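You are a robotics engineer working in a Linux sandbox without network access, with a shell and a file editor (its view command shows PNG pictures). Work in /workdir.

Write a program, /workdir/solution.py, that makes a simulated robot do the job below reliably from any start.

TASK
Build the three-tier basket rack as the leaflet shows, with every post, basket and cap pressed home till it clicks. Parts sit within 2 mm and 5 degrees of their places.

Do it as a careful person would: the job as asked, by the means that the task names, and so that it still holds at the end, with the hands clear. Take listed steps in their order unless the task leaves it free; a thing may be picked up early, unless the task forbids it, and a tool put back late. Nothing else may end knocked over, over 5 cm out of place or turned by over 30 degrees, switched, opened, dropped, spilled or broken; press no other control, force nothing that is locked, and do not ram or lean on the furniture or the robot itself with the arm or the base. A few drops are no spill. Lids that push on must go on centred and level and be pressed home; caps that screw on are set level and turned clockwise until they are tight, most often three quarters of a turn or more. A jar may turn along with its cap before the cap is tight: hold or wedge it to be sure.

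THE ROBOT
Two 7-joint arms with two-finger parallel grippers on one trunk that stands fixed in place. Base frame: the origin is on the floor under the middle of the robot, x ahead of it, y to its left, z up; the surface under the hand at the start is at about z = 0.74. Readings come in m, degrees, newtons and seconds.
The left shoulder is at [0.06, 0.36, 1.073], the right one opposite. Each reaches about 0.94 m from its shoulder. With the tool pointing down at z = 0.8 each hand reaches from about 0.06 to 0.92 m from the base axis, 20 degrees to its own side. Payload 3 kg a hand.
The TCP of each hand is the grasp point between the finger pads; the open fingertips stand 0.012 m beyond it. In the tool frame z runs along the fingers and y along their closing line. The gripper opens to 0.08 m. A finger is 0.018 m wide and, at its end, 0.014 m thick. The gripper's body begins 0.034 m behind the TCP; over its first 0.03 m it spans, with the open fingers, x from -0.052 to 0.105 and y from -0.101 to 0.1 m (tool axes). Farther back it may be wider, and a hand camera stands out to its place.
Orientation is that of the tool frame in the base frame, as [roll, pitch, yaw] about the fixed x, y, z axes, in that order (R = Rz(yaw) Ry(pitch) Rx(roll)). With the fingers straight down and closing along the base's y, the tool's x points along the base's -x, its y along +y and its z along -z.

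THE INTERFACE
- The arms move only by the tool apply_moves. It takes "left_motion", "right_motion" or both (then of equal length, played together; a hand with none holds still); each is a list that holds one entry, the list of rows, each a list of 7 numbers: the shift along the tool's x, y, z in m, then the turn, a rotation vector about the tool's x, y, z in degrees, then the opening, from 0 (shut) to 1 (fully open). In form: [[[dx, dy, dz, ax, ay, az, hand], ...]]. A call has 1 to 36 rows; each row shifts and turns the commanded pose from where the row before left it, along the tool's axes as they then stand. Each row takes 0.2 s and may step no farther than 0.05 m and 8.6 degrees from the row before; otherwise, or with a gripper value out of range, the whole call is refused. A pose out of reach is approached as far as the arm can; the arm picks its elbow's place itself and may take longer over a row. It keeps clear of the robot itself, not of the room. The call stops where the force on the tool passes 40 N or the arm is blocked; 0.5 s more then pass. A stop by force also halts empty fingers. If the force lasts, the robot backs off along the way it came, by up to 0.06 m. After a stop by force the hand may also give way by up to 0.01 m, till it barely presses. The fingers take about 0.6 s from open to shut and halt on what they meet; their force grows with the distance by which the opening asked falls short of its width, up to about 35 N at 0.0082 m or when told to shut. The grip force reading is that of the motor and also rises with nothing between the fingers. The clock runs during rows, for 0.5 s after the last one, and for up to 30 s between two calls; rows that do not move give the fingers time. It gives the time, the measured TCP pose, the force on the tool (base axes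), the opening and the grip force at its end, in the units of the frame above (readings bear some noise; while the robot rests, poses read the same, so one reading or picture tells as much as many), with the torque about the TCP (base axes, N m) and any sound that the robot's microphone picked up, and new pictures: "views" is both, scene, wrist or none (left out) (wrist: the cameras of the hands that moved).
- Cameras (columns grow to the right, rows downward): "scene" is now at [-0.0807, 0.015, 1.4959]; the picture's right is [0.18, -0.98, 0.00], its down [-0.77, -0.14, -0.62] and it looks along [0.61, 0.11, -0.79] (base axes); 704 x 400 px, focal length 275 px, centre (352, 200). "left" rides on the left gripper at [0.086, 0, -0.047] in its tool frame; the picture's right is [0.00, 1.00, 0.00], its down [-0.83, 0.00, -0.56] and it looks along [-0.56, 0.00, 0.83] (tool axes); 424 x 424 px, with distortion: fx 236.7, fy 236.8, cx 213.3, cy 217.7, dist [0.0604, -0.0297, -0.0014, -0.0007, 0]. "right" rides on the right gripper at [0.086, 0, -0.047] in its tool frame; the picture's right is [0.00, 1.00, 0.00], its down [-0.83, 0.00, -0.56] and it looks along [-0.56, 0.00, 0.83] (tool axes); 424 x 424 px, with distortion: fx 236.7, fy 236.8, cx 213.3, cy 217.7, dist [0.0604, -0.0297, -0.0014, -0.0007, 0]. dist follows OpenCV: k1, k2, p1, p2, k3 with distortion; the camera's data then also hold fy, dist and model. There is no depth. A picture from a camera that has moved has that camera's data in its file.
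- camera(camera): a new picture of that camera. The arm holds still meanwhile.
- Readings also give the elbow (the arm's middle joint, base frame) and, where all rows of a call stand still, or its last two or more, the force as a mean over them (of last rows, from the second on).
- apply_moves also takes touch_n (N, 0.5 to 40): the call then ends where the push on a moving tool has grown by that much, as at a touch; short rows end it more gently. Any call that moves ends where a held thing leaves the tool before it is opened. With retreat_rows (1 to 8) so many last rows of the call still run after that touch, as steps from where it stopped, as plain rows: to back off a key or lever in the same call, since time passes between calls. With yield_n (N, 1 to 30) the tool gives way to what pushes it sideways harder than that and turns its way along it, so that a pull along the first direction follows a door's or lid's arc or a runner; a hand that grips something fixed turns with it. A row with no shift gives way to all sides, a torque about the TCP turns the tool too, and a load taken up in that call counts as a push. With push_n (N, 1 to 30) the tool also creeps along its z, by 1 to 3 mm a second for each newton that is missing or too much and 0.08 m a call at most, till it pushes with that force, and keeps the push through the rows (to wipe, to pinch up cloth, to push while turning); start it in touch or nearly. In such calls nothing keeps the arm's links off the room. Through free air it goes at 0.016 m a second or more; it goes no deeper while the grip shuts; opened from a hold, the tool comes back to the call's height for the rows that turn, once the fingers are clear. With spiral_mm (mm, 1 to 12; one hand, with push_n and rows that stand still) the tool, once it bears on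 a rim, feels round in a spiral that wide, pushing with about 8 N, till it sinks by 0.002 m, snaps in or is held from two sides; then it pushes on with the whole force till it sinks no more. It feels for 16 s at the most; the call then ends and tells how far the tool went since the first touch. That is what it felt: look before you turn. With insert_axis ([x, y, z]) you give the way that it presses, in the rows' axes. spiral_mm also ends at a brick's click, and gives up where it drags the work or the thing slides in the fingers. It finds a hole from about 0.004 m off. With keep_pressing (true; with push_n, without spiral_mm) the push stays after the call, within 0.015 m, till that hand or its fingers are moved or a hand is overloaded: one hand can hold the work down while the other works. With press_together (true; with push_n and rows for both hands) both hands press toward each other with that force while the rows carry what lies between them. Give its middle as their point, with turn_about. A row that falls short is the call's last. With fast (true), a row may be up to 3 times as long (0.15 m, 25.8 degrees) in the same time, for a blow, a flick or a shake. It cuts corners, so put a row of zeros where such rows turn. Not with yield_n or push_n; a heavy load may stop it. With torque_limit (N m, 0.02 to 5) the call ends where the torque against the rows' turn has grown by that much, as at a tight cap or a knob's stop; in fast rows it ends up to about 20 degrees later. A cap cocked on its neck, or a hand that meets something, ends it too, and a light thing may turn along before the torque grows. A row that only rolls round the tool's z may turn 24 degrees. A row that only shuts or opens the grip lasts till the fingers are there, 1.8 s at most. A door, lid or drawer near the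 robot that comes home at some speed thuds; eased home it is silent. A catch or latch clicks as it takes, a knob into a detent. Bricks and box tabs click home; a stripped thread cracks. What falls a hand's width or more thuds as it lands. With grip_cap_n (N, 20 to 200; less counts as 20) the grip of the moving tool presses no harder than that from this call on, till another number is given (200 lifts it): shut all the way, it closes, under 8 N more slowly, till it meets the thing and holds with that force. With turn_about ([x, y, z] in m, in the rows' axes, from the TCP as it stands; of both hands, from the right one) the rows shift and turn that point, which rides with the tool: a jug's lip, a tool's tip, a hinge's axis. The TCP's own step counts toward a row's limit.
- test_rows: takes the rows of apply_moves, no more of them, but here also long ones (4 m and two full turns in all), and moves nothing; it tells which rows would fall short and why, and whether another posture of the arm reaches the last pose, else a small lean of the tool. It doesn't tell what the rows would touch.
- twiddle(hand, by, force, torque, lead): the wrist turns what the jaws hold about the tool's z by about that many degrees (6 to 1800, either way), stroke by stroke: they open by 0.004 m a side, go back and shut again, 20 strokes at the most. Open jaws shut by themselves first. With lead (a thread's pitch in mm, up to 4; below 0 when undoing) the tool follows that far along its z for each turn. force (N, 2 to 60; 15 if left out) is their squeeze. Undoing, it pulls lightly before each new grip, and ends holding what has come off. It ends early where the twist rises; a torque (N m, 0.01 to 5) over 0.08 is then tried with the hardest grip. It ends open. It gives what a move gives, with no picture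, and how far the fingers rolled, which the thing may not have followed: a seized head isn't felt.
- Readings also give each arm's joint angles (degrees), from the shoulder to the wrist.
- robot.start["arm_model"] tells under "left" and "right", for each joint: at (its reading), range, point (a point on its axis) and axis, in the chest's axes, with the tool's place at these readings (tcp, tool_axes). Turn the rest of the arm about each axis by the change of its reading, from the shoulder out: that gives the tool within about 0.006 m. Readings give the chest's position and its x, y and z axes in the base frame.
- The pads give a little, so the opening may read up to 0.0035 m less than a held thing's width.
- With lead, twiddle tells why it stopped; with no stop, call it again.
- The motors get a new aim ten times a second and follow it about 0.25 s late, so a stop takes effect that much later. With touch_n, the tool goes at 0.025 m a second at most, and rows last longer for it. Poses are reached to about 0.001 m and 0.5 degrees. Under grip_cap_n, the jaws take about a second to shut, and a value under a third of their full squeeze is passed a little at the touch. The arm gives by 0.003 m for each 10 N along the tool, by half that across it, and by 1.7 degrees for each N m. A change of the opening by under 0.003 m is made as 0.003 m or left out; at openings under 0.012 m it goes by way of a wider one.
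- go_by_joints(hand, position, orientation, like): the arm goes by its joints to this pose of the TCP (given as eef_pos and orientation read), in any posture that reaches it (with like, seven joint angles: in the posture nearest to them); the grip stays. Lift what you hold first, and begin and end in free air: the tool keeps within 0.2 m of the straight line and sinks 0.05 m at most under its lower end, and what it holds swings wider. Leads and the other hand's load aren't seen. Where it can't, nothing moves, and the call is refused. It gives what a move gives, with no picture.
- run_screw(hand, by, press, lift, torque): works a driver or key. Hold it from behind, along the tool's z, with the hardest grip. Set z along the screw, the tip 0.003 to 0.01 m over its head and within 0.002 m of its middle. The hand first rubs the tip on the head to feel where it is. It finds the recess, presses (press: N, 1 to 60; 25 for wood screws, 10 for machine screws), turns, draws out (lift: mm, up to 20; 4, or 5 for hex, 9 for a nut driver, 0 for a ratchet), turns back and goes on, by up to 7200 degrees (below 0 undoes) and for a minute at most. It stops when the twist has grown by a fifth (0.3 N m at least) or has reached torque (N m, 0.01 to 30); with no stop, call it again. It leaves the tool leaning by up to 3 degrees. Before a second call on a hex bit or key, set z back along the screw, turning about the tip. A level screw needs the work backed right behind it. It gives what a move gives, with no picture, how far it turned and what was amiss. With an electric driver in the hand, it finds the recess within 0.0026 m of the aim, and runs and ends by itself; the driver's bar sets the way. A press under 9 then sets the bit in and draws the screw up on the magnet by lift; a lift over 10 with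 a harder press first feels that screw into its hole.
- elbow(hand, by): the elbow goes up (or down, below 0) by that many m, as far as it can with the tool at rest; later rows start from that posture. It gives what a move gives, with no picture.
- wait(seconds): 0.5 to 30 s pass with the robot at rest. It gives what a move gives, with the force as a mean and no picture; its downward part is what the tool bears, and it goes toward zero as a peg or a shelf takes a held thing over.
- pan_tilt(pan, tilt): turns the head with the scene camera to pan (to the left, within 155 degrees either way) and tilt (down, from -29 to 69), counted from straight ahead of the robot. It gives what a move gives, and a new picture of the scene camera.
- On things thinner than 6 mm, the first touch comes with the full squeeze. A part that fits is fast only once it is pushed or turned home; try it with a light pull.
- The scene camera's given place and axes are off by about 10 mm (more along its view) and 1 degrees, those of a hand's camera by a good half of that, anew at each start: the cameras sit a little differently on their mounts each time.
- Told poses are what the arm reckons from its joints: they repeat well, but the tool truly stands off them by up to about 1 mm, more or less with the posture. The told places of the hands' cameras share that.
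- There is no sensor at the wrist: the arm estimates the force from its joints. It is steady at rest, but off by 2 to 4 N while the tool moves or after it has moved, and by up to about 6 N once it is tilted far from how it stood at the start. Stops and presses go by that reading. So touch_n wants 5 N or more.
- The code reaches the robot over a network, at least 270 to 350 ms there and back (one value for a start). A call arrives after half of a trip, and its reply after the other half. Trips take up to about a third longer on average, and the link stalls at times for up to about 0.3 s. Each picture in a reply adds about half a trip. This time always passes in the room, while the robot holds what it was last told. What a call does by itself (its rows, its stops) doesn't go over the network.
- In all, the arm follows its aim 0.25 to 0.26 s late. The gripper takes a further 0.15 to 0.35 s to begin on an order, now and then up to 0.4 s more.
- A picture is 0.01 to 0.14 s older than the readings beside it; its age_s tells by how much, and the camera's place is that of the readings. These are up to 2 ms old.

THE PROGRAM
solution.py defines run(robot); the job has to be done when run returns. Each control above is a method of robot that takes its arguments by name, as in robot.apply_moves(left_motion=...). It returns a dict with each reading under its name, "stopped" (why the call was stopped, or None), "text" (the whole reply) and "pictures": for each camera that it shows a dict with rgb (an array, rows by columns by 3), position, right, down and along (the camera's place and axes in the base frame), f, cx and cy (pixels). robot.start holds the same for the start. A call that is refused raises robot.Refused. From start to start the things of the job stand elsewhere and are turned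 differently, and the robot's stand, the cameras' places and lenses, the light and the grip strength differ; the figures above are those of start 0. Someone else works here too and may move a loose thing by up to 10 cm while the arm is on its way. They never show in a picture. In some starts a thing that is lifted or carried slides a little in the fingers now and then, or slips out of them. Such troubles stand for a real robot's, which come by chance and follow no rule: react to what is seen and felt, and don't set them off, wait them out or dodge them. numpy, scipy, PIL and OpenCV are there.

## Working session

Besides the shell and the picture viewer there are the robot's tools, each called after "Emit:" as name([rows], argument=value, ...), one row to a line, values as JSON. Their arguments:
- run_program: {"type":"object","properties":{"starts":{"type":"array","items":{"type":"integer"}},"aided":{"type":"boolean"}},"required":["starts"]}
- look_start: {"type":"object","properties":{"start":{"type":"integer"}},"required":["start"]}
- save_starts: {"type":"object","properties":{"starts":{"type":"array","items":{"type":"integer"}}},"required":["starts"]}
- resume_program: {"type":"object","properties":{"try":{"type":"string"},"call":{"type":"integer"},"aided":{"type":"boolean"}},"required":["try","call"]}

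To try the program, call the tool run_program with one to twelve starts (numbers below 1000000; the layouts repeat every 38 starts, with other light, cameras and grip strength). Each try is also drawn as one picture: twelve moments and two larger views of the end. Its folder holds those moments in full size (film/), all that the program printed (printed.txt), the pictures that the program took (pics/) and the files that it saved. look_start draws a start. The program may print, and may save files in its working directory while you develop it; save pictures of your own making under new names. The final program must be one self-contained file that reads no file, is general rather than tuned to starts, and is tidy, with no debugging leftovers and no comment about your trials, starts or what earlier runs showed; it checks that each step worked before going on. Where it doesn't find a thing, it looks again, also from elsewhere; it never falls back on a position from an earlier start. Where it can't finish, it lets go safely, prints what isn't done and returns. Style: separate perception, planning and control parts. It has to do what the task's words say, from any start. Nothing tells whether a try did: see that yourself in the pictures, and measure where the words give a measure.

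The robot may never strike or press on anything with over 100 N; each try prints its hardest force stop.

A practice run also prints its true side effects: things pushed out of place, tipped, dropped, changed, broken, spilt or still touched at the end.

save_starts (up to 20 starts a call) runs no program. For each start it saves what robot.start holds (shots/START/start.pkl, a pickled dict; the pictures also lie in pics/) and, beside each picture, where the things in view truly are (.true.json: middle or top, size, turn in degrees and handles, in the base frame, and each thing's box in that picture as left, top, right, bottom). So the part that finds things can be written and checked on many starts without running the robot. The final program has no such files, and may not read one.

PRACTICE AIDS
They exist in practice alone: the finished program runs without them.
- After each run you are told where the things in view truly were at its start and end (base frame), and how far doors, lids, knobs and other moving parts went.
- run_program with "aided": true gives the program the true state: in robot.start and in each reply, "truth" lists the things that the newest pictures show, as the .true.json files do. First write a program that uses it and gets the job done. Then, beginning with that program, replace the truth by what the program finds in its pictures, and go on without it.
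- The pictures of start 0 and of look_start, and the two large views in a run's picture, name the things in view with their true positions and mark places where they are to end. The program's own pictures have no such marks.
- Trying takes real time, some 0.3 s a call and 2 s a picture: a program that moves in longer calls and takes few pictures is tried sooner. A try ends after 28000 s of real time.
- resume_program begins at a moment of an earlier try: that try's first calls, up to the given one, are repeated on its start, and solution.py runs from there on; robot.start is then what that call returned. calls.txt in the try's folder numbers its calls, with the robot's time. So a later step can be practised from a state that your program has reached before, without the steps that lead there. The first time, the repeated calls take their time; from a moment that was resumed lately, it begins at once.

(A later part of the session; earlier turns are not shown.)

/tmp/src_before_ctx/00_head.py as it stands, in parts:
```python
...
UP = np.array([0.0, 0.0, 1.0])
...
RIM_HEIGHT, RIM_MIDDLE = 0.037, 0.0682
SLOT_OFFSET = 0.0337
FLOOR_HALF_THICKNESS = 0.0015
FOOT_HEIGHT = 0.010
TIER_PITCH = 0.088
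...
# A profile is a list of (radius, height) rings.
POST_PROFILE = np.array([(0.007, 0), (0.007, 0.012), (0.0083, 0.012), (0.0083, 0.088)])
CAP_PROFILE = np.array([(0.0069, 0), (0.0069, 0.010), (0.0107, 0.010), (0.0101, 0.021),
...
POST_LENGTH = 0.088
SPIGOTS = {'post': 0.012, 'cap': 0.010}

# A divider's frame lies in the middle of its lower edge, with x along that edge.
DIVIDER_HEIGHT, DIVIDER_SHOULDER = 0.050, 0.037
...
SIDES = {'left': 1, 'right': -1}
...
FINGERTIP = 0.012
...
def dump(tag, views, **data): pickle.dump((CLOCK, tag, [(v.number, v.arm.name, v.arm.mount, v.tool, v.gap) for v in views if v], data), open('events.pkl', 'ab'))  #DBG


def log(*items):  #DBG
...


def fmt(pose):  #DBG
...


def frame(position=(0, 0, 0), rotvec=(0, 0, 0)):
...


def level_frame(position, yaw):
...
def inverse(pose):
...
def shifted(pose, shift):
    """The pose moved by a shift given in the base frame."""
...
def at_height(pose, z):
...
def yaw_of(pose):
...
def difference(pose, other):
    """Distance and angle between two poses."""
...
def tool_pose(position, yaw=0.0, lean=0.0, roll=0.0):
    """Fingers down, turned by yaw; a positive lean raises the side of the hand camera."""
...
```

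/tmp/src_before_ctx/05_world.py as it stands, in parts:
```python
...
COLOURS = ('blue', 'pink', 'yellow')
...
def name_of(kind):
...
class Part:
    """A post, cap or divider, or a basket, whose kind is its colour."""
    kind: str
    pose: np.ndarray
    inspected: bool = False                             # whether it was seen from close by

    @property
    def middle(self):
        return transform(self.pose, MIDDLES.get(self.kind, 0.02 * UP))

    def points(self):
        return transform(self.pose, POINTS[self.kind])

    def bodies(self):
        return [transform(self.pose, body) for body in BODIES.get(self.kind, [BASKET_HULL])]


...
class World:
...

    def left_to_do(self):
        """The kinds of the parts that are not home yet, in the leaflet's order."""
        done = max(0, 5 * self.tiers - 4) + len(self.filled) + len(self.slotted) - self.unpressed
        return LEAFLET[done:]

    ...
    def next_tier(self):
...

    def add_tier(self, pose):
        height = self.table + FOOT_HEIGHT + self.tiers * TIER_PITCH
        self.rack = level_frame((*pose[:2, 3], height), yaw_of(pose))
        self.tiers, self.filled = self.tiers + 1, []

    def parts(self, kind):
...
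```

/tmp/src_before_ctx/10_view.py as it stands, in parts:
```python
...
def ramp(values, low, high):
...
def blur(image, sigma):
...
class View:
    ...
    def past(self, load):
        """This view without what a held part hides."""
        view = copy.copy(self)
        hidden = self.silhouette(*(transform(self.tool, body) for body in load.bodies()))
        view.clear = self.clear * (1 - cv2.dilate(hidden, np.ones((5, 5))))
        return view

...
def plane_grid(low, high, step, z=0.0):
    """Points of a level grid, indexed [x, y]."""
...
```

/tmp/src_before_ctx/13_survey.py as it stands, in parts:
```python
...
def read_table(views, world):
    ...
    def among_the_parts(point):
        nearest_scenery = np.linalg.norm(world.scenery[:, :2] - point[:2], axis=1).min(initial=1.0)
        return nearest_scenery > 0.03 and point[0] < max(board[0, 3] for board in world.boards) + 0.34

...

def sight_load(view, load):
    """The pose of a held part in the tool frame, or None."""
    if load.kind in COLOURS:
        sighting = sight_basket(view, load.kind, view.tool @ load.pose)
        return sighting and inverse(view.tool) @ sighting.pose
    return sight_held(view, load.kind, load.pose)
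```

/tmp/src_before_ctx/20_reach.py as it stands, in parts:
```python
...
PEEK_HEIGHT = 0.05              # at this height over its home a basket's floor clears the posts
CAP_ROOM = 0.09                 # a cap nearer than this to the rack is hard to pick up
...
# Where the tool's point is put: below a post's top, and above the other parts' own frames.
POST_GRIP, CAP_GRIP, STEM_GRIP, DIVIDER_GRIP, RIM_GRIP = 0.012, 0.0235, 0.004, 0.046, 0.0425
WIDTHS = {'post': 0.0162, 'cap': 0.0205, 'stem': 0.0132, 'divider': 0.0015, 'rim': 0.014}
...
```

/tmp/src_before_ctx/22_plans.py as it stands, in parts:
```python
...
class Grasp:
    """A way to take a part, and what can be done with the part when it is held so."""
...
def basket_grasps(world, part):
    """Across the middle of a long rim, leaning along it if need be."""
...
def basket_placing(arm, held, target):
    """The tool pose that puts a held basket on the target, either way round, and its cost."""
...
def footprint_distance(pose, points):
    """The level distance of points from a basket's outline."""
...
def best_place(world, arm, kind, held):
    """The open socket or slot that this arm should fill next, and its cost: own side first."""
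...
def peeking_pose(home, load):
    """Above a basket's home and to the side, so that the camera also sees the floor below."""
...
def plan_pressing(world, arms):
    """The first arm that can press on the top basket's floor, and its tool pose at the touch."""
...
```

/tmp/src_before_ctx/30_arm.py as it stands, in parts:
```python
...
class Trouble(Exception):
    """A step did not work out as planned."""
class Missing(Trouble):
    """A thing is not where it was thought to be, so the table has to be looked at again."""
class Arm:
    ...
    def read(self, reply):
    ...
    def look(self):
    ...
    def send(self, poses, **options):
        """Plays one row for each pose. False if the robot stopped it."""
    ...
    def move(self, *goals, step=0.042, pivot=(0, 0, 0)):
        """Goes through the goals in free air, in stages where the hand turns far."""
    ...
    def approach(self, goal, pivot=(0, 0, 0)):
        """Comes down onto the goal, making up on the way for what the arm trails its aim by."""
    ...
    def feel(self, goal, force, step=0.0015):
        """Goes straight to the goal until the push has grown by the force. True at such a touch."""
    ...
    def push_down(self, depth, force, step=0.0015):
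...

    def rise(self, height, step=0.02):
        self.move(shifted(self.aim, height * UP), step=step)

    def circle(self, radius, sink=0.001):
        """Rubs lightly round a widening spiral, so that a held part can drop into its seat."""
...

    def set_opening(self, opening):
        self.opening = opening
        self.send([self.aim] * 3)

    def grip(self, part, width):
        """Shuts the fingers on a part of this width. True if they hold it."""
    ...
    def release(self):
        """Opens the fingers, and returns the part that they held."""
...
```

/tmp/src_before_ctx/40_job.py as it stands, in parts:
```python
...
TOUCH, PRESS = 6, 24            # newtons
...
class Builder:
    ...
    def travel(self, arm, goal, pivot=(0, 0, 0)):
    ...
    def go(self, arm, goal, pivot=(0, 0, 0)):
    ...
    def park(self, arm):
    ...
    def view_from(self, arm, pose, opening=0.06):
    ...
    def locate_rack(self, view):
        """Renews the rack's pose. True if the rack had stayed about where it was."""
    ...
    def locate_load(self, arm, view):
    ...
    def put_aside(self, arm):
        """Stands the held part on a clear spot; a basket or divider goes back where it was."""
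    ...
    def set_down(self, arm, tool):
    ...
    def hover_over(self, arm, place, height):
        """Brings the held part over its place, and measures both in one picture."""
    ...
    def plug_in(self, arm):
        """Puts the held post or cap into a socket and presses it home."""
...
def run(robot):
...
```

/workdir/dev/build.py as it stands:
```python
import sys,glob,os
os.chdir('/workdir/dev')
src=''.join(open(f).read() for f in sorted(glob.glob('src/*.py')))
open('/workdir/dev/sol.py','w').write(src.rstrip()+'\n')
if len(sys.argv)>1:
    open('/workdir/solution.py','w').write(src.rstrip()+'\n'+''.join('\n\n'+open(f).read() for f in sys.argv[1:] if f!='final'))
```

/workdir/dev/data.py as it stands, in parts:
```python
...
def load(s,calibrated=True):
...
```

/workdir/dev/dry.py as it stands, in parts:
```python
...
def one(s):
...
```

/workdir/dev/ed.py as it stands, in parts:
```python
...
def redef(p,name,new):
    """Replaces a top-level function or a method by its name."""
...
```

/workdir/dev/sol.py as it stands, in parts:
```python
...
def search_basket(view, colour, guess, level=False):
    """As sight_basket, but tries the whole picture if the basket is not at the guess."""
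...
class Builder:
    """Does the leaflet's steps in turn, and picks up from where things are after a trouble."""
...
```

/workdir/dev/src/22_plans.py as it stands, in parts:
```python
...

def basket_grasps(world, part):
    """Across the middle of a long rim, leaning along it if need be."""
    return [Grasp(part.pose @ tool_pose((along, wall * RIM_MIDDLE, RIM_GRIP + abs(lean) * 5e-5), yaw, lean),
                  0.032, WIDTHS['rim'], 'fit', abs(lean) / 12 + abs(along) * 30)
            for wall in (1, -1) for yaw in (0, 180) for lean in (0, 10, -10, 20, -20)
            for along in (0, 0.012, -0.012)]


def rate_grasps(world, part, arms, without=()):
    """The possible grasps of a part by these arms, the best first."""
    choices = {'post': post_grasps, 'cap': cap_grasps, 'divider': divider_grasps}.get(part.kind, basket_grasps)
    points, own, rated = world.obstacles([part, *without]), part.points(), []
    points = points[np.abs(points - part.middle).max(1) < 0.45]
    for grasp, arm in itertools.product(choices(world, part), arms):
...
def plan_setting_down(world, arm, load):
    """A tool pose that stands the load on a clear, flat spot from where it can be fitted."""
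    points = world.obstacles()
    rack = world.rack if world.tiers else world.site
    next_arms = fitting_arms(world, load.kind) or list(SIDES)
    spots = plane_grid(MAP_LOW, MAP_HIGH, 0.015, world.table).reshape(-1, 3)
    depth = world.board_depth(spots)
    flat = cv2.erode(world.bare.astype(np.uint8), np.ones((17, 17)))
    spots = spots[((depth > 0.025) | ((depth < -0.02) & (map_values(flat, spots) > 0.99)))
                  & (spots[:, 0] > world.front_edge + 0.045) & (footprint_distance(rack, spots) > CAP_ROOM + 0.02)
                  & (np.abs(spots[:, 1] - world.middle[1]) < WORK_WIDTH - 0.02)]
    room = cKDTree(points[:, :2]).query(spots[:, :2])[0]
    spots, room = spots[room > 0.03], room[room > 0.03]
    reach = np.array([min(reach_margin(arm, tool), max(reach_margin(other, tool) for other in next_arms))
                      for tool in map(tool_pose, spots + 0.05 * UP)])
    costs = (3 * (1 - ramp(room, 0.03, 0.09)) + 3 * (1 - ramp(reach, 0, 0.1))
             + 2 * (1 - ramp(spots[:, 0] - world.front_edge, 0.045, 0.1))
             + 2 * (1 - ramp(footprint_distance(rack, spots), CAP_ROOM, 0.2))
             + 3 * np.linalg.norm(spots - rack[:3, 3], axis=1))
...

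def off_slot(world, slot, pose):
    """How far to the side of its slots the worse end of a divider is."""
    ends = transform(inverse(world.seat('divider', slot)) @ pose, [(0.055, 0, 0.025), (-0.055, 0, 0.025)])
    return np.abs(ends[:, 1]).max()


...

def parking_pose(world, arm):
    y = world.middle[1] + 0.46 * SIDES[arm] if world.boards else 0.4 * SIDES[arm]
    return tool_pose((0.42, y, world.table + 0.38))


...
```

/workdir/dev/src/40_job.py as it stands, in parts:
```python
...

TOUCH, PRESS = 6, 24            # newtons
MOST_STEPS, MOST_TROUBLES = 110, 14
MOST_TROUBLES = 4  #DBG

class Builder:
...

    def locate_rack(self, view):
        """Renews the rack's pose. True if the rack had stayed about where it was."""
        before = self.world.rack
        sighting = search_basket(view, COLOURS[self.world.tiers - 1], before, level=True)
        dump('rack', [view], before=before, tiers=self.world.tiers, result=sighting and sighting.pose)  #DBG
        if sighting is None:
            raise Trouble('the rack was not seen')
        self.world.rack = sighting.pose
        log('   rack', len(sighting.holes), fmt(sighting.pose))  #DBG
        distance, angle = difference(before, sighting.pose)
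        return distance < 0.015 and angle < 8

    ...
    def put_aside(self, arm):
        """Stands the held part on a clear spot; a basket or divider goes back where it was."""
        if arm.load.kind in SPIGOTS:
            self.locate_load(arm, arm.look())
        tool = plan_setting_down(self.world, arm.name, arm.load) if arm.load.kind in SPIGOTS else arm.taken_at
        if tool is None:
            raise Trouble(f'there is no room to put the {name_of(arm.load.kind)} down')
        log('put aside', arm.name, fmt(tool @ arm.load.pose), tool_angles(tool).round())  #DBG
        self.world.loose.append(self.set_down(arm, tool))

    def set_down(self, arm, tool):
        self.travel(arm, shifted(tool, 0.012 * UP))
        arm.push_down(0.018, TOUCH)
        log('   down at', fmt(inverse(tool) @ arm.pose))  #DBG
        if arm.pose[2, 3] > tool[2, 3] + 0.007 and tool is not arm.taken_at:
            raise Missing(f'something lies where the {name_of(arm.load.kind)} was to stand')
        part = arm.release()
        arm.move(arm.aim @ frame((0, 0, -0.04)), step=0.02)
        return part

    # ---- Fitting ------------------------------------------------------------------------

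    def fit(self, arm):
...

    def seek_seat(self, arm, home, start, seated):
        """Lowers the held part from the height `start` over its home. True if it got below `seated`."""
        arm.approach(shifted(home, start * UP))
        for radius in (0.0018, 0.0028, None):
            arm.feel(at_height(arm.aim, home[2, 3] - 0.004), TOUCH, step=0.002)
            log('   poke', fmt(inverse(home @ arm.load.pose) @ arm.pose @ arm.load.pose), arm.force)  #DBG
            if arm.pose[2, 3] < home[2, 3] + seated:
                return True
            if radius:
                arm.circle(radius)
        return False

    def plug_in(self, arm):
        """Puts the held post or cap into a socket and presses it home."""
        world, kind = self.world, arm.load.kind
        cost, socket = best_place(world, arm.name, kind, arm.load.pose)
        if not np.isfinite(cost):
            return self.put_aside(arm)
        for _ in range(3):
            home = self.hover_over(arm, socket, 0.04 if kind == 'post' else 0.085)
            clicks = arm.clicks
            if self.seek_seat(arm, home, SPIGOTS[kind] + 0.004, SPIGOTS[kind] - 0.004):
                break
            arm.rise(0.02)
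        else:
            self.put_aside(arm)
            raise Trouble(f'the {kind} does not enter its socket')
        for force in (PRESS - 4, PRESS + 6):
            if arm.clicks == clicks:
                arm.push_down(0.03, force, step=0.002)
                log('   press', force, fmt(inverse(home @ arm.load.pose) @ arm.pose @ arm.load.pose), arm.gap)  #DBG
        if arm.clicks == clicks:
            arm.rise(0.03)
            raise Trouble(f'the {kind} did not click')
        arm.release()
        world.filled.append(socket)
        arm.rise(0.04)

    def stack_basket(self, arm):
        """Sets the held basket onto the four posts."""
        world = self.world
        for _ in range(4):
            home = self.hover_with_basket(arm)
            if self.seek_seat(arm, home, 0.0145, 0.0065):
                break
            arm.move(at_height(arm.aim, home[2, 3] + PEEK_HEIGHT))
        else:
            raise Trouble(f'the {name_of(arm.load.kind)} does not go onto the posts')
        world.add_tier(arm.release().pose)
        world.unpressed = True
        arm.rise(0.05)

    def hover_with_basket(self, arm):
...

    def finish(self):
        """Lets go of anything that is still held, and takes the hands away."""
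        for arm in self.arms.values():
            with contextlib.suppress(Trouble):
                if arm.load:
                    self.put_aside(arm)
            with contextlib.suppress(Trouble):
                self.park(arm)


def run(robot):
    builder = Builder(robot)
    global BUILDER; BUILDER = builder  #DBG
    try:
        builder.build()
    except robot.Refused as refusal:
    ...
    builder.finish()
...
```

```bash
cd /workdir/dev; ./pe <<'EOF'
sub('00_head.py',"POST_PROFILE = np.array([(0.007, 0), (0.007, 0.012)","POST_PROFILE = np.array([(0.007, 0.001), (0.007, 0.012)")
sub('00_head.py',"SPIGOTS = {'post': 0.012, 'cap': 0.010}\n","SPIGOTS = {'post': 0.012, 'cap': 0.010}\nON_THE_RIM = {'post': 0.0115, 'cap': 0.0106}            # height over home of a part that misses its socket\n")
sub('00_head.py',"SLOT_OFFSET = 0.0337\n","SLOT_OFFSET = 0.0337\nWALL_SLOPE, WALL_MIDDLE = 12, (0.0675, 0.0304)          # of a long wall together with its skirt\n")

f='05_world.py'
sub(f,'''    def add_tier(self, pose):
        height = self.table + FOOT_HEIGHT + self.tiers * TIER_PITCH
        self.rack = level_frame((*pose[:2, 3], height), yaw_of(pose))
        self.tiers, self.filled = self.tiers + 1, []
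''','''    def floor_height(self):
        return self.table + FOOT_HEIGHT + (self.tiers - 1) * TIER_PITCH

    def add_tier(self, pose):
        self.tiers, self.filled = self.tiers + 1, []
        self.rack = level_frame((*pose[:2, 3], self.floor_height()), yaw_of(pose))

    def give_up_tier(self):
        """Counts a top basket that will not go home among the loose parts again."""
        self.tiers, self.filled, self.unpressed = self.tiers - 1, list(range(4)), False
        self.loose.append(Part(COLOURS[self.tiers], self.rack))
        self.rack = at_height(self.rack, self.floor_height())
''')
sub(f,'''    def left_to_do(self):''','''    @property
    def back_edge(self):
        """The x beyond which no parts are looked for."""
        return max(board[0, 3] for board in self.boards) + 0.34

    def left_to_do(self):''')

f='13_survey.py'
sub(f,"point[0] < max(board[0, 3] for board in world.boards) + 0.34","point[0] < world.back_edge")
sub(f,'''def sight_load(view, load):''','''def sight_rack(world, view):
    """The pose of the rack's top basket as the view shows it, or None."""
    guess = at_height(world.rack, world.floor_height())
    sighting = search_basket(view, COLOURS[world.tiers - 1], guess, level=True)
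    return sighting.pose if sighting and abs(sighting.pose[2, 3] - guess[2, 3]) < 0.01 else None


def at_known_height(view, pose, z):
    """A pose that was seen in the view, moved along the view's axis, where it is least sure."""
    along = view.camera[:3, 2]
    return shifted(pose, along * (z - pose[2, 3]) / along[2])


def sight_load(view, load):''')

sub('20_reach.py',"0.012, 0.0235, 0.004, 0.046, 0.0425","0.012, 0.0235, 0.004, 0.040, 0.0425")
f='22_plans.py'
redef(f,'basket_grasps','''def basket_grasps(world, part):
    """Near the middle of a long side: deep over its sloping wall or, in a cramped place, by its rim."""
    grasps = []
    for wall, yaw, along in itertools.product((1, -1), (0, 180), (0, 0.012, -0.012)):
        for lean in (0, 10, -10, 20, -20):
            by_rim = tool_pose((along, wall * RIM_MIDDLE, RIM_GRIP + abs(lean) * 5e-5), yaw, lean)
            by_wall = frame((along, wall * WALL_MIDDLE[0], WALL_MIDDLE[1]), (-wall * np.radians(WALL_SLOPE), 0, 0)) \\
                @ tool_pose((0, 0, 0), yaw, lean)
            cost = abs(lean) / 12 + abs(along) * 30
            grasps += [Grasp(part.pose @ by_wall, 0.036, WIDTHS['rim'], 'fit', cost),
                       Grasp(part.pose @ by_rim, 0.032, WIDTHS['rim'], 'fit', cost + 3)]
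    return grasps
''')
sub(f,"& (spots[:, 0] > world.front_edge + 0.045) & (footprint_distance(rack, spots) > CAP_ROOM + 0.02)\n",
 "& (spots[:, 0] > world.front_edge + 0.045) & (spots[:, 0] < world.back_edge - 0.03)\n                  & (footprint_distance(rack, spots) > CAP_ROOM + 0.02)\n")
sub(f,'''def off_slot(world, slot, pose):''','''def likeliest_offset(misses):
    """Where to feel for a socket next, from where it was seen, after these offsets have missed it."""
    grid = plane_grid((-0.006, -0.006), (0.006, 0.006), 0.0002)
    belief = (1 + (np.linalg.norm(grid, axis=2) / 0.0018) ** 2) ** -3
    for miss in misses:
        belief *= 0.05 + ramp(np.linalg.norm(grid[..., :2] - miss, axis=2), 0.0005, 0.001)
    return grid.reshape(-1, 3)[blur(belief, 2.5).argmax()]


def off_slot(world, slot, pose):''')
sub(f,'''def parking_pose(world, arm):''','''def rack_overviews(world, tool):
    """Poses higher up and to the sides, from which to look for a rack that has gone out of sight."""
    height = min(tool[2, 3] + 0.1, world.table + 0.42)
    return [shifted(at_height(tool, height), shift) for shift in ((0, 0, 0), (-0.08, 0.1, 0), (-0.08, -0.1, 0))]


def parking_pose(world, arm):''')

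f='30_arm.py'
sub(f,'''    def set_opening(self, opening):''','''    def rock_down(self, z, force):
        """Lowers a held plate to the height z, turning it to and fro so that it finds its way."""
        rows = max(6, int((self.aim[2, 3] - z) / 0.0005))
        heights = np.linspace(self.aim[2, 3], z, rows + 1)[1:]
        centre = self.aim
        self.send([at_height(centre, height) @ frame(rotvec=np.radians(2) * np.sin(row * np.pi / 3) * UP)
                   for row, height in enumerate(heights[::-1])][::-1], touch_n=force)
        self.aim = at_height(centre, self.aim[2, 3])

    def wait(self, seconds):
        self.read(self.robot.wait(seconds=seconds))

    def set_opening(self, opening):''')

f='40_job.py'
redef(f,'locate_rack','''    def locate_rack(self, view, as_seen=False):
        """Renews the rack's pose. False if it has moved, or the hand had to go and look for it."""
        world, arm = self.world, view.arm
        before, pose = world.rack, sight_rack(world, view)
        dump('rack', [view], before=before, tiers=self.world.tiers, result=pose)  #DBG
        seen_at_once = pose is not None
        for overview in rack_overviews(world, arm.aim):
            if pose is None:
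                log('   rack not seen')  #DBG
                view = self.view_from(arm, overview)
                pose = sight_rack(world, view.past(arm.load))
        if pose is None:
            raise Trouble('the rack was not seen')
        world.rack = pose if as_seen else at_known_height(view, pose, world.floor_height())
        log('   rack', fmt(pose))  #DBG
        distance, angle = difference(before, world.rack)
        return seen_at_once and distance < 0.015 and angle < 8
''')
redef(f,'set_down','''    def set_down(self, arm, tool):
        """Lowers the load till it stands, allowing for a slide in the fingers, and lets go."""
        self.travel(arm, shifted(tool, 0.022 * UP))
        arm.push_down(0.028, TOUCH, step=0.002)
        log('   down at', fmt(inverse(tool) @ arm.pose))  #DBG
        if arm.pose[2, 3] > tool[2, 3] + 0.016 and tool is not arm.taken_at:
            raise Missing(f'something lies where the {name_of(arm.load.kind)} was to stand')
        part = arm.release()
        part.pose = shifted(part.pose, (tool[2, 3] - arm.pose[2, 3]) * UP)
        arm.move(arm.aim @ frame((0, 0, -0.04)), step=0.02)
        return part
''')
s=open('src/'+f).read()
a=s.index('    def seek_seat'); b=s.index('    def finish')
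s=s[:a]+'''    def plug_in(self, arm):
        """Puts the held post or cap into a socket and presses it home."""
        world, kind = self.world, arm.load.kind
        cost, socket = best_place(world, arm.name, kind, arm.load.pose)
        if not np.isfinite(cost):
            return self.put_aside(arm)
        for _ in range(4):
            home = self.hover_over(arm, socket, 0.04 if kind == 'post' else 0.085)
            over_rim = self.feel_for_socket(arm, home)
            if -0.013 < over_rim < -RIM_DOUBT and arm.press_till_click(0.02, (20, 30)):
                arm.release()
                world.filled.append(socket)
                return arm.rise(0.04)
            if over_rim > -0.005:
                arm.load.pose = shifted(arm.load.pose, over_rim * UP)       # it hangs deeper than was thought
            arm.rise(0.02)
        self.put_aside(arm)
        raise Trouble(f'the {kind} does not go into its socket')

    def feel_for_socket(self, arm, home):
        """Tries spot after spot while the tip meets the rim. Gives its last height over the rim."""
        rim, misses = ON_THE_RIM[arm.load.kind], []
        for _ in range(7):
            arm.approach(shifted(home, likeliest_offset(misses) + (rim + (0.003 if misses else 0.006)) * UP))
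            arm.feel(at_height(arm.aim, home[2, 3] - 0.004), TOUCH, step=0.002)
            log('   poke', fmt(inverse(home @ arm.load.pose) @ arm.pose @ arm.load.pose), arm.force)  #DBG
            tip = ((arm.pose - home) @ arm.load.pose)[:3, 3]
            if abs(tip[2] - rim) > RIM_DOUBT:
                break
            misses.append(tip[:2])
        return tip[2] - rim

    def stack_basket(self, arm):
        """Sets the held basket onto the four posts."""
        for _ in range(4):
            home = self.hover_with_basket(arm)
            if self.feel_for_posts(arm, home):
                self.world.add_tier(arm.release().pose)
                self.world.unpressed = True
                return arm.move(arm.aim @ frame((0, 0, -0.05)), step=0.02)
            arm.move(at_height(arm.aim, home[2, 3] + PEEK_HEIGHT))
        raise Trouble(f'the {name_of(arm.load.kind)} does not go onto the posts')

    def hover_with_basket(self, arm):
        """Measures the held basket and the one below in one picture; gives the tool's pose at home."""
        world = self.world
        for _ in range(3):
            home, _ = basket_placing(arm.name, arm.load.pose, world.next_tier())
            view = self.view_from(arm, peeking_pose(home, arm.load))
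            self.locate_load(arm, view)
            log('   held', fmt(arm.load.pose))  #DBG
            if self.locate_rack(view.past(arm.load), as_seen=True):
                home, _ = basket_placing(arm.name, arm.load.pose, world.next_tier())
                arm.move(shifted(home, PEEK_HEIGHT * UP))
                return home
        raise Trouble('the rack does not stay in place')

    def feel_for_posts(self, arm, home):
        """Lowers the held basket, and rubs it round if it sits on the posts. True once they are in."""
        arm.approach(shifted(home, 0.0145 * UP))
        for radius in (0.0018, 0.0028, None):
            arm.feel(at_height(arm.aim, home[2, 3] - 0.004), TOUCH, step=0.002)
            log('   poke', fmt(inverse(home @ arm.load.pose) @ arm.pose @ arm.load.pose), arm.force)  #DBG
            if arm.pose[2, 3] < home[2, 3] + 0.0065:
                return True
            if radius:
                arm.circle(radius)
        return False

    def press_basket(self):
        """Presses the top basket home in the middle of its floor, with shut fingers."""
        world = self.world
        nearest_first = sorted(SIDES, key=lambda name: abs(self.arms[name].aim[1, 3]))
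        name, tool = plan_pressing(world, nearest_first)
        arm = self.arms[name]
        if not self.locate_rack(self.view_from(arm, shifted(tool, 0.11 * UP), 0.0)):
            return
        arm.move(shifted(plan_pressing(world, [name])[1], 0.016 * UP))
        clicked = arm.press_till_click(0.045, (24, 32))
        arm.rise(0.1, step=0.04)
        world.unpressed = False
        if not clicked:
            world.give_up_tier()
            raise Trouble(f'the {name_of(COLOURS[world.tiers])} did not click')

    def slot_divider(self, arm):
        """Slides the held divider down its slots, trying it a little to either end if it sticks."""
        world = self.world
        cost, slot = best_place(world, arm.name, 'divider', arm.load.pose)
        if not np.isfinite(cost):
            return self.put_aside(arm)
        for along in (0, 0.002, -0.002, 0, 0.004, -0.004):
            home = self.hover_over(arm, slot, 0.075) @ frame((along, 0, 0))
            arm.approach(shifted(home, 0.046 * UP))
            if not arm.feel(at_height(arm.aim, home[2, 3] + 0.031), TOUCH, step=0.002):
                arm.rock_down(home[2, 3] + 0.009, TOUCH)
                arm.feel(at_height(arm.aim, home[2, 3] - 0.004), TOUCH)
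            log('   poke', fmt(inverse(home @ arm.load.pose) @ arm.pose @ arm.load.pose), arm.force)  #DBG
            if arm.pose[2, 3] < home[2, 3] + 0.014 and self.between_ribs(arm, slot) and self.seat_divider(arm, slot):
                world.slotted.append(slot)
                return arm.rise(0.06)
            arm.rise(0.006, step=0.002)
            arm.wait(5)                                 # a divider that is wedged works itself loose
            arm.move(at_height(arm.aim, home[2, 3] + 0.06), step=0.004)
        raise Trouble('the divider does not go into its slots')

    def between_ribs(self, arm, slot):
        """Whether a picture shows both ends of the held divider in their slots."""
        view = arm.look()
        self.locate_load(arm, view)
        rack = sight_rack(self.world, view.past(arm.load))
        if rack is not None:
            self.world.rack = at_known_height(view, rack, self.world.floor_height())
        log('   in slot', fmt(inverse(self.world.seat('divider', slot)) @ arm.pose @ arm.load.pose))  #DBG
        return off_slot(self.world, slot, arm.pose @ arm.load.pose) < 0.0022

    def seat_divider(self, arm, slot):
        """Lets go of the divider and presses on its tab. Takes it again if the tab stands too high."""
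        seat = self.world.seat('divider', slot)
        tool = at_height(arm.aim, seat[2, 3] + DIVIDER_GRIP)
        divider = arm.release()
        arm.move(shifted(tool, 0.042 * UP), step=0.02)
        arm.set_opening(0.0)
        arm.move(arm.aim @ frame((0, 0.006, 0)))
        arm.push_down(0.026, 10)
        excess = arm.pose[2, 3] - FINGERTIP - DIVIDER_HEIGHT - seat[2, 3]
        log('   tab', round(excess * 1e3, 1))  #DBG
        if abs(excess) < 0.002:
            return True
        if excess < 0:
            arm.rise(0.06)
            raise Missing('the divider is not in its slots')
        arm.rise(0.01)
        arm.set_opening(0.022)
        arm.move(at_height(tool, arm.aim[2, 3]))
        arm.feel(shifted(tool, excess * UP), 8, step=0.004)
        if not arm.grip(Part('divider', at_height(divider.pose, seat[2, 3] + excess)), WIDTHS['divider']):
            arm.set_opening(0.022)
            raise Missing('the fingers missed the divider')
        return False

    def finish(self):
        """Lets go of anything that is still held, and takes the hands away."""
        for arm in self.arms.values():
            with contextlib.suppress(Trouble):
                if arm.load:
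                    self.put_aside(arm)
            with contextlib.suppress(Trouble):
                if arm.load:
                    arm.push_down(arm.aim[2, 3] - self.world.table - FINGERTIP, TOUCH, step=0.005)
                    arm.release()
                    arm.rise(0.1)
            with contextlib.suppress(Trouble):
                self.park(arm)


'''+s[s.index('def run(robot)'):]
s=s.replace("TOUCH, PRESS = 6, 24            # newtons\n","TOUCH = 6                       # newtons\nRIM_DOUBT = 0.0018              # a tip this near to the height of a socket's rim rests on it\n")
s=s.replace("MOST_TROUBLES = 4  #DBG","MOST_TROUBLES = 5  #DBG")
open('src/'+f,'w').write(s)
sub('30_arm.py','''    def rise(self, height''','''    def press_till_click(self, depth, forces):
        """Pushes down with one force after the other. True once a click was heard."""
        clicks = self.clicks
        for force in forces:
            if self.clicks == clicks:
                self.push_down(depth, force, step=0.002)
                log('   press', force, fmt(self.pose), self.gap)  #DBG
        return self.clicks > clicks

    def rise(self, height''')
sub('10_view.py','''        view = copy.copy(self)
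''','''        if load is None:
            return self
        view = copy.copy(self)
''')
EOF
cat > /tmp/a.py <<'EOF'
from data import *
m=[]
for i in range(7):
    o=likeliest_offset(m); m.append(o[:2]); print((o[:2]*1e3).round(1),end=' ')
p=Part('blue',np.eye(4)); g=basket_grasps(None,p)[0]; print(g.tool.round(3))
EOF
./py /tmp/a.py; sed -n 1,40p dry.py | cut -c1-170
```

```text
[-0. -0.] [0.4 0.8] [-0.4 -0.8] [ 1.  -0.4] [-1.   0.4] [-0.4  1.4] [ 0.4 -1.4] [[-1.     0.     0.     0.   ]
 [ 0.     0.978 -0.208  0.068]
 [ 0.    -0.208 -0.978  0.03 ]
 [ 0.     0.     0.     1.   ]]
"""Kinematic dry run of planning + control on the true layouts."""
from data import *
import sol, io, contextlib, traceback
from multiprocessing import Pool
class Fake:
    class Refused(Exception): pass
    def __init__(s):
        s.p={'left':tool_pose((.5,.265,1.04)),'right':tool_pose((.61,-.185,1.02))}; s.g={'left':.08,'right':.08}; s.t=0; s.w={'left':0,'right':0}
        s.start=s.rep(); s.hook=None
    def rep(s):
        r={'stopped':None,'clock':s.t,'text':'','pictures':{}}
        for n in s.p:
            r[n+'_eef_pos']=s.p[n][:3,3].copy(); r[n+'_orientation']=Rotation.from_matrix(s.p[n][:3,:3]).as_euler('xyz',degrees=True); r[n+'_finger_gap']=max(s.g[n],s.w[n
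        return r
    def apply_moves(s,left_motion=None,right_motion=None,**k):
        n='left' if left_motion else 'right'; rows=(left_motion or right_motion)[0]; assert 1<=len(rows)<=36
        for r in rows:
            assert np.linalg.norm(r[:3])<=.05 and np.linalg.norm(r[3:6])<=8.6 and 0<=r[6]<=1,r
            s.p[n]=s.p[n]@frame(r[:3],np.radians(r[3:6])); s.g[n]=r[6]*.08; s.t+=.2; s.hook(n,k)
        s.t+=.9
        return s.rep()
class NoView:
    def past(s,l): return s
def true_world(s,rng):
    w=World(); T=truth(s); divs=[t for t in T if 'divider' in t['name']]
    w.boards=[level_frame((*t['centre'][:2],.749),wrap(t['yaw']+90,180)) for t in divs]
    mid=np.mean([b[:3,3] for b in w.boards],0); w.front_edge=mid[0]-.10
    w.scenery=block((mid[0]+.405,mid[1]-.15,.74),(mid[0]+.43,mid[1]+.2,1.0),.025)
    g=plane_grid(MAP_LOW,MAP_HIGH,MAP_STEP); w.bare=(g[...,0]>w.front_edge)&(g[...,1]<mid[1]+.5)&(g[...,0]<mid[0]+.12)
    for t in T:
        n=t['name']; c=np.array(t['centre'])
        if 'divider' in n: w.loose.append(Part('divider',level_frame((*c[:2],.749),t['yaw'])))
        elif 'basket' in n: k=n.split()[-2]; w.loose.append(Part(k,level_frame((*c[:2],.751),t['yaw'])))
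        elif 'post' in n: w.loose.append(Part('post',frame((*c[:2],.749))))
        elif 'cap' in n:
            a=rng.uniform(0,6.28); tl=np.radians(t['tilt']); w.loose.append(Part('cap',centred('cap',c,np.array([np.sin(tl)*np.cos(a),np.sin(tl)*np.sin(a),np.cos(tl)]))))
    while len(w.parts('cap'))<4:
        p=np.array([mid[0]+rng.uniform(-.08,.05),mid[1]+rng.uniform(-.45,0),0]); p[2]=w.ground(p)
        if np.linalg.norm(w.obstacles()[:,:2]-p[:2],axis=1).min()>.035: w.loose.append(Part('cap',frame(p)))
    return w
```

```bash
cd /workdir/dev; ./pe <<'EOF'
f='40_job.py'
sub(f,'''        for _ in range(4):
            home = self.hover_over(arm, socket, 0.04 if kind == 'post' else 0.085)
            over_rim = self.feel_for_socket(arm, home)
''','''        misses = []
        for _ in range(4):
            home = self.hover_over(arm, socket, 0.04 if kind == 'post' else 0.085)
            over_rim = self.feel_for_socket(arm, home, misses)
''')
redef(f,'feel_for_socket','''    def feel_for_socket(self, arm, home, misses):
        """Tries spot after spot while the tip meets the rim. Gives its last height over the rim.

        The tool poses at which it met the rim are added to `misses`.
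        """
        def tip_from_home(tool):
            return ((tool - home) @ arm.load.pose)[:3, 3]

        rim = ON_THE_RIM[arm.load.kind]
        for start in (0.006, *[0.003] * 6):
            offset = likeliest_offset([tip_from_home(tool)[:2] for tool in misses])
            arm.approach(shifted(home, offset + (rim + start) * UP))
            arm.feel(at_height(arm.aim, home[2, 3] - 0.004), TOUCH, step=0.002)
            log('   poke', fmt(inverse(home @ arm.load.pose) @ arm.pose @ arm.load.pose), arm.force)  #DBG
            over_rim = tip_from_home(arm.pose)[2] - rim
            if abs(over_rim) > RIM_DOUBT:
                break
            misses.append(arm.pose)
        return over_rim
''')
redef('30_arm.py','rock_down','''    def rock_down(self, z, force):
        """Lowers a held plate to the height z, turning it to and fro so that it finds its way."""
        start, rows = self.aim, np.arange(max(6, int((self.aim[2, 3] - z) / 0.0005)))[::-1]
        if not self.send([at_height(start, z + 0.0005 * row) @ frame(rotvec=np.radians(2) * np.sin(row * np.pi / 3) * UP)
                          for row in rows], touch_n=force):
            self.send([at_height(start, self.aim[2, 3])])
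''')
EOF
sed -n '41,$p' dry.py | cut -c1-220
```

```text
def one(s):
    os.makedirs(f'/tmp/dry/{s}',exist_ok=True); os.chdir(f'/tmp/dry/{s}'); open('log.txt','w')
    R=Fake(); B=Builder(R); B.world=true_world(s,np.random.default_rng(s)); B.surveyed=True; worst={'room':(1,''),'reach':(1,''),'arms':(1,'')}; cur=[None]
    def hook(n,k):
        a=B.arms[n]; p=R.p[n]; where=f'{n} t={R.t:.0f} {B.world.next_kind()}'
        worst['reach']=min(worst['reach'],(round(float(reach_margin(n,p)),3),where))
        if p[2,3]<1.08 and 'touch_n' not in k:
            near=[q for q in B.world.loose if np.linalg.norm(q.middle-p[:3,3])<.03 or (q.kind in('post','divider') and np.linalg.norm(q.middle-p[:3,3])<.05) or (q.kind in COLOURS and footprint_distance(q.pose,p[:3,3])<.0
            pts=B.world.obstacles(near); worst['room']=min(worst['room'],(round(float(box_distance(hand_boxes(.03)[2:],p,pts)),3),where))
        o=R.p['left' if n=='right' else 'right']; worst['arms']=min(worst['arms'],(round(box_distance(hand_boxes(.03)[2:],p,transform(o,np.vstack([block(*b,.03) for b in hand_boxes(.03)[2:]]))),3),where))
    R.hook=hook
    for a in B.arms.values():
        a.look=lambda:NoView()
        def pd(depth,force,step=0,a=a):
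            if force==TOUCH: a.feel(shifted(a.aim,-.012*UP),6)
            else: a.clicks+=1
        a.push_down=pd
        def grip(part,width,a=a): R.w[a.name]=width; return Arm.grip(a,part,width)
        a.grip=grip
        def rel(a=a):
            p=Arm.release(a); R.w[a.name]=0
            if p.kind=='cap' and tilt_of(p.pose)<35: p.pose=frame((*p.middle[:2],B.world.ground(p.middle)))
            return p
        a.release=rel
    def locate(part,views): part.inspected=True
    B.locate=locate; B.locate_rack=lambda v:True; B.locate_load=lambda a,v:None
    def survey(): B.surveyed=True
    B.survey=survey
    f=io.StringIO(); t=time.time()
    with contextlib.redirect_stdout(f):
        try: B.build(); B.finish()
        except Exception: print(traceback.format_exc()[-700:])
    L=open('log.txt').read()
    return f"{s} left {len(B.world.left_to_do())} sim {R.t:.0f} aside {L.count('put aside')} ho {L.count('hand over')} {' | '.join('%s %.3f %s'%(k,*v) for k,v in worst.items() if v[0]<(.029 if k=='arms' else .007))} {sor
if __name__=='__main__':
    for r in Pool(2).imap(one,[int(a) for a in sys.argv[1:]] or range(38)): print(r,flush=True)
```

```bash
cd /workdir/dev; python3 - <<'EOF'
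s=open('dry.py').read()
s=s.replace("shifted(a.aim,-.012*UP),6)\n","shifted(a.aim,-.022*UP),6)\n            elif force==10: a.feel(shifted(a.aim,-.020*UP),6)\n")
s=s.replace("B.locate_rack=lambda v:True;","B.locate_rack=lambda v,as_seen=False:True; B.between_ribs=lambda a,s:True; B.feel_for_socket=lambda a,h,m:Builder.feel_for_socket(B,a,h,m)+.005;")
s=s.replace("ho {L.count('hand over')}","ho {L.count('hand over')} rim {sum(abs(float(x))<6 for x in re.findall(r'pick (?:blue|pink|yellow).*\\n.*?(-?[0-9]+)\\. *\\]',L))}").replace("import sol,","import re, sol,")
s=s.replace("""{sum(abs(float(x))<6 for x in re.findall(r'pick (?:blue|pink|yellow).*\\n.*?(-?[0-9]+)\\. *\\]',L))}""","{RIM(L)}").replace("def one(s):","RIM=lambda L:sum(abs(float(x))<6 for x in re.findall(r'pick (?:blue|pink|yellow).*\\n.*?(-?[0-9]+)\\. *\\]',L))\ndef one(s):")
open('dry.py','w').write(s)
EOF
time ./py -W ignore dry.py 2>&1 | cut -c1-200
```

```text
0 left 0 sim 609 aside 1 ho 2 rim 0 reach -0.071 left t=428 cap []
1 left 0 sim 548 aside 0 ho 0 rim 1  []
2 left 0 sim 542 aside 0 ho 0 rim 0  []
3 left 0 sim 579 aside 1 ho 0 rim 0  []
4 left 0 sim 695 aside 5 ho 0 rim 0 room 0.005 right t=110 blue | reach -0.018 left t=95 blue []
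5 left 0 sim 572 aside 1 ho 0 rim 0  []
6 left 0 sim 632 aside 2 ho 2 rim 0 room 0.003 left t=413 cap | reach -0.071 left t=450 cap []
7 left 0 sim 630 aside 3 ho 0 rim 0 room 0.003 right t=50 post []
8 left 0 sim 580 aside 1 ho 0 rim 0 room 0.003 left t=168 pink | reach -0.003 left t=178 pink []
9 left 0 sim 570 aside 1 ho 0 rim 0 room 0.001 right t=294 yellow []
10 left 0 sim 538 aside 0 ho 0 rim 0  []
11 left 0 sim 694 aside 5 ho 0 rim 0 room -0.000 left t=460 cap []
12 left 0 sim 580 aside 1 ho 0 rim 0 room 0.003 right t=392 cap []
13 left 0 sim 641 aside 2 ho 2 rim 0 room 0.005 right t=16 blue | reach -0.071 left t=459 cap []
14 left 0 sim 573 aside 1 ho 0 rim 0  []
15 left 0 sim 576 aside 1 ho 0 rim 0  []
16 left 0 sim 595 aside 2 ho 0 rim 0 room 0.004 left t=440 cap []
17 left 0 sim 577 aside 1 ho 0 rim 1  []
18 left 0 sim 553 aside 0 ho 0 rim 0  []
19 left 0 sim 662 aside 3 ho 2 rim 0 room 0.003 right t=184 pink | reach -0.071 left t=480 cap []
20 left 0 sim 616 aside 2 ho 0 rim 0  []
21 left 0 sim 548 aside 0 ho 0 rim 0  []
22 left 0 sim 545 aside 0 ho 0 rim 0  []
23 left 0 sim 612 aside 2 ho 0 rim 0 room 0.003 left t=205 pink | reach -0.002 right t=350 yellow []
24 left 0 sim 536 aside 0 ho 0 rim 0  []
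25 left 0 sim 696 aside 3 ho 4 rim 0 reach -0.071 left t=422 cap []
26 left 0 sim 572 aside 1 ho 0 rim 0  []
27 left 0 sim 611 aside 2 ho 0 rim 0 reach 0.004 right t=339 yellow []
28 left 0 sim 551 aside 1 ho 0 rim 0  []
29 left 0 sim 575 aside 1 ho 0 rim 0 room 0.001 left t=431 cap []
30 left 0 sim 579 aside 1 ho 0 rim 0 reach -0.002 right t=301 yellow []
31 left 0 sim 651 aside 3 ho 2 rim 1 reach -0.071 left t=470 cap []
32 left 0 sim 606 aside 2 ho 0 rim 0 room 0.005 left t=200 pink []
33 left 0 sim 580 aside 1 ho 0 rim 0 room 0.005 right t=37 blue []
34 left 0 sim 683 aside 3 ho 2 rim 1 reach -0.071 left t=23 blue []
35 left 0 sim 543 aside 0 ho 0 rim 0  []
36 left 0 sim 602 aside 2 ho 0 rim 0 room -0.002 left t=453 cap []
37 left 0 sim 670 aside 3 ho 2 rim 0 room 0.003 left t=13 blue | reach -0.071 left t=484 cap []
real	5m10.319s
user	10m2.497s
sys	0m0.590s
```

```bash
cd /workdir/dev; python3 build.py final
```

```text
(no output)
```

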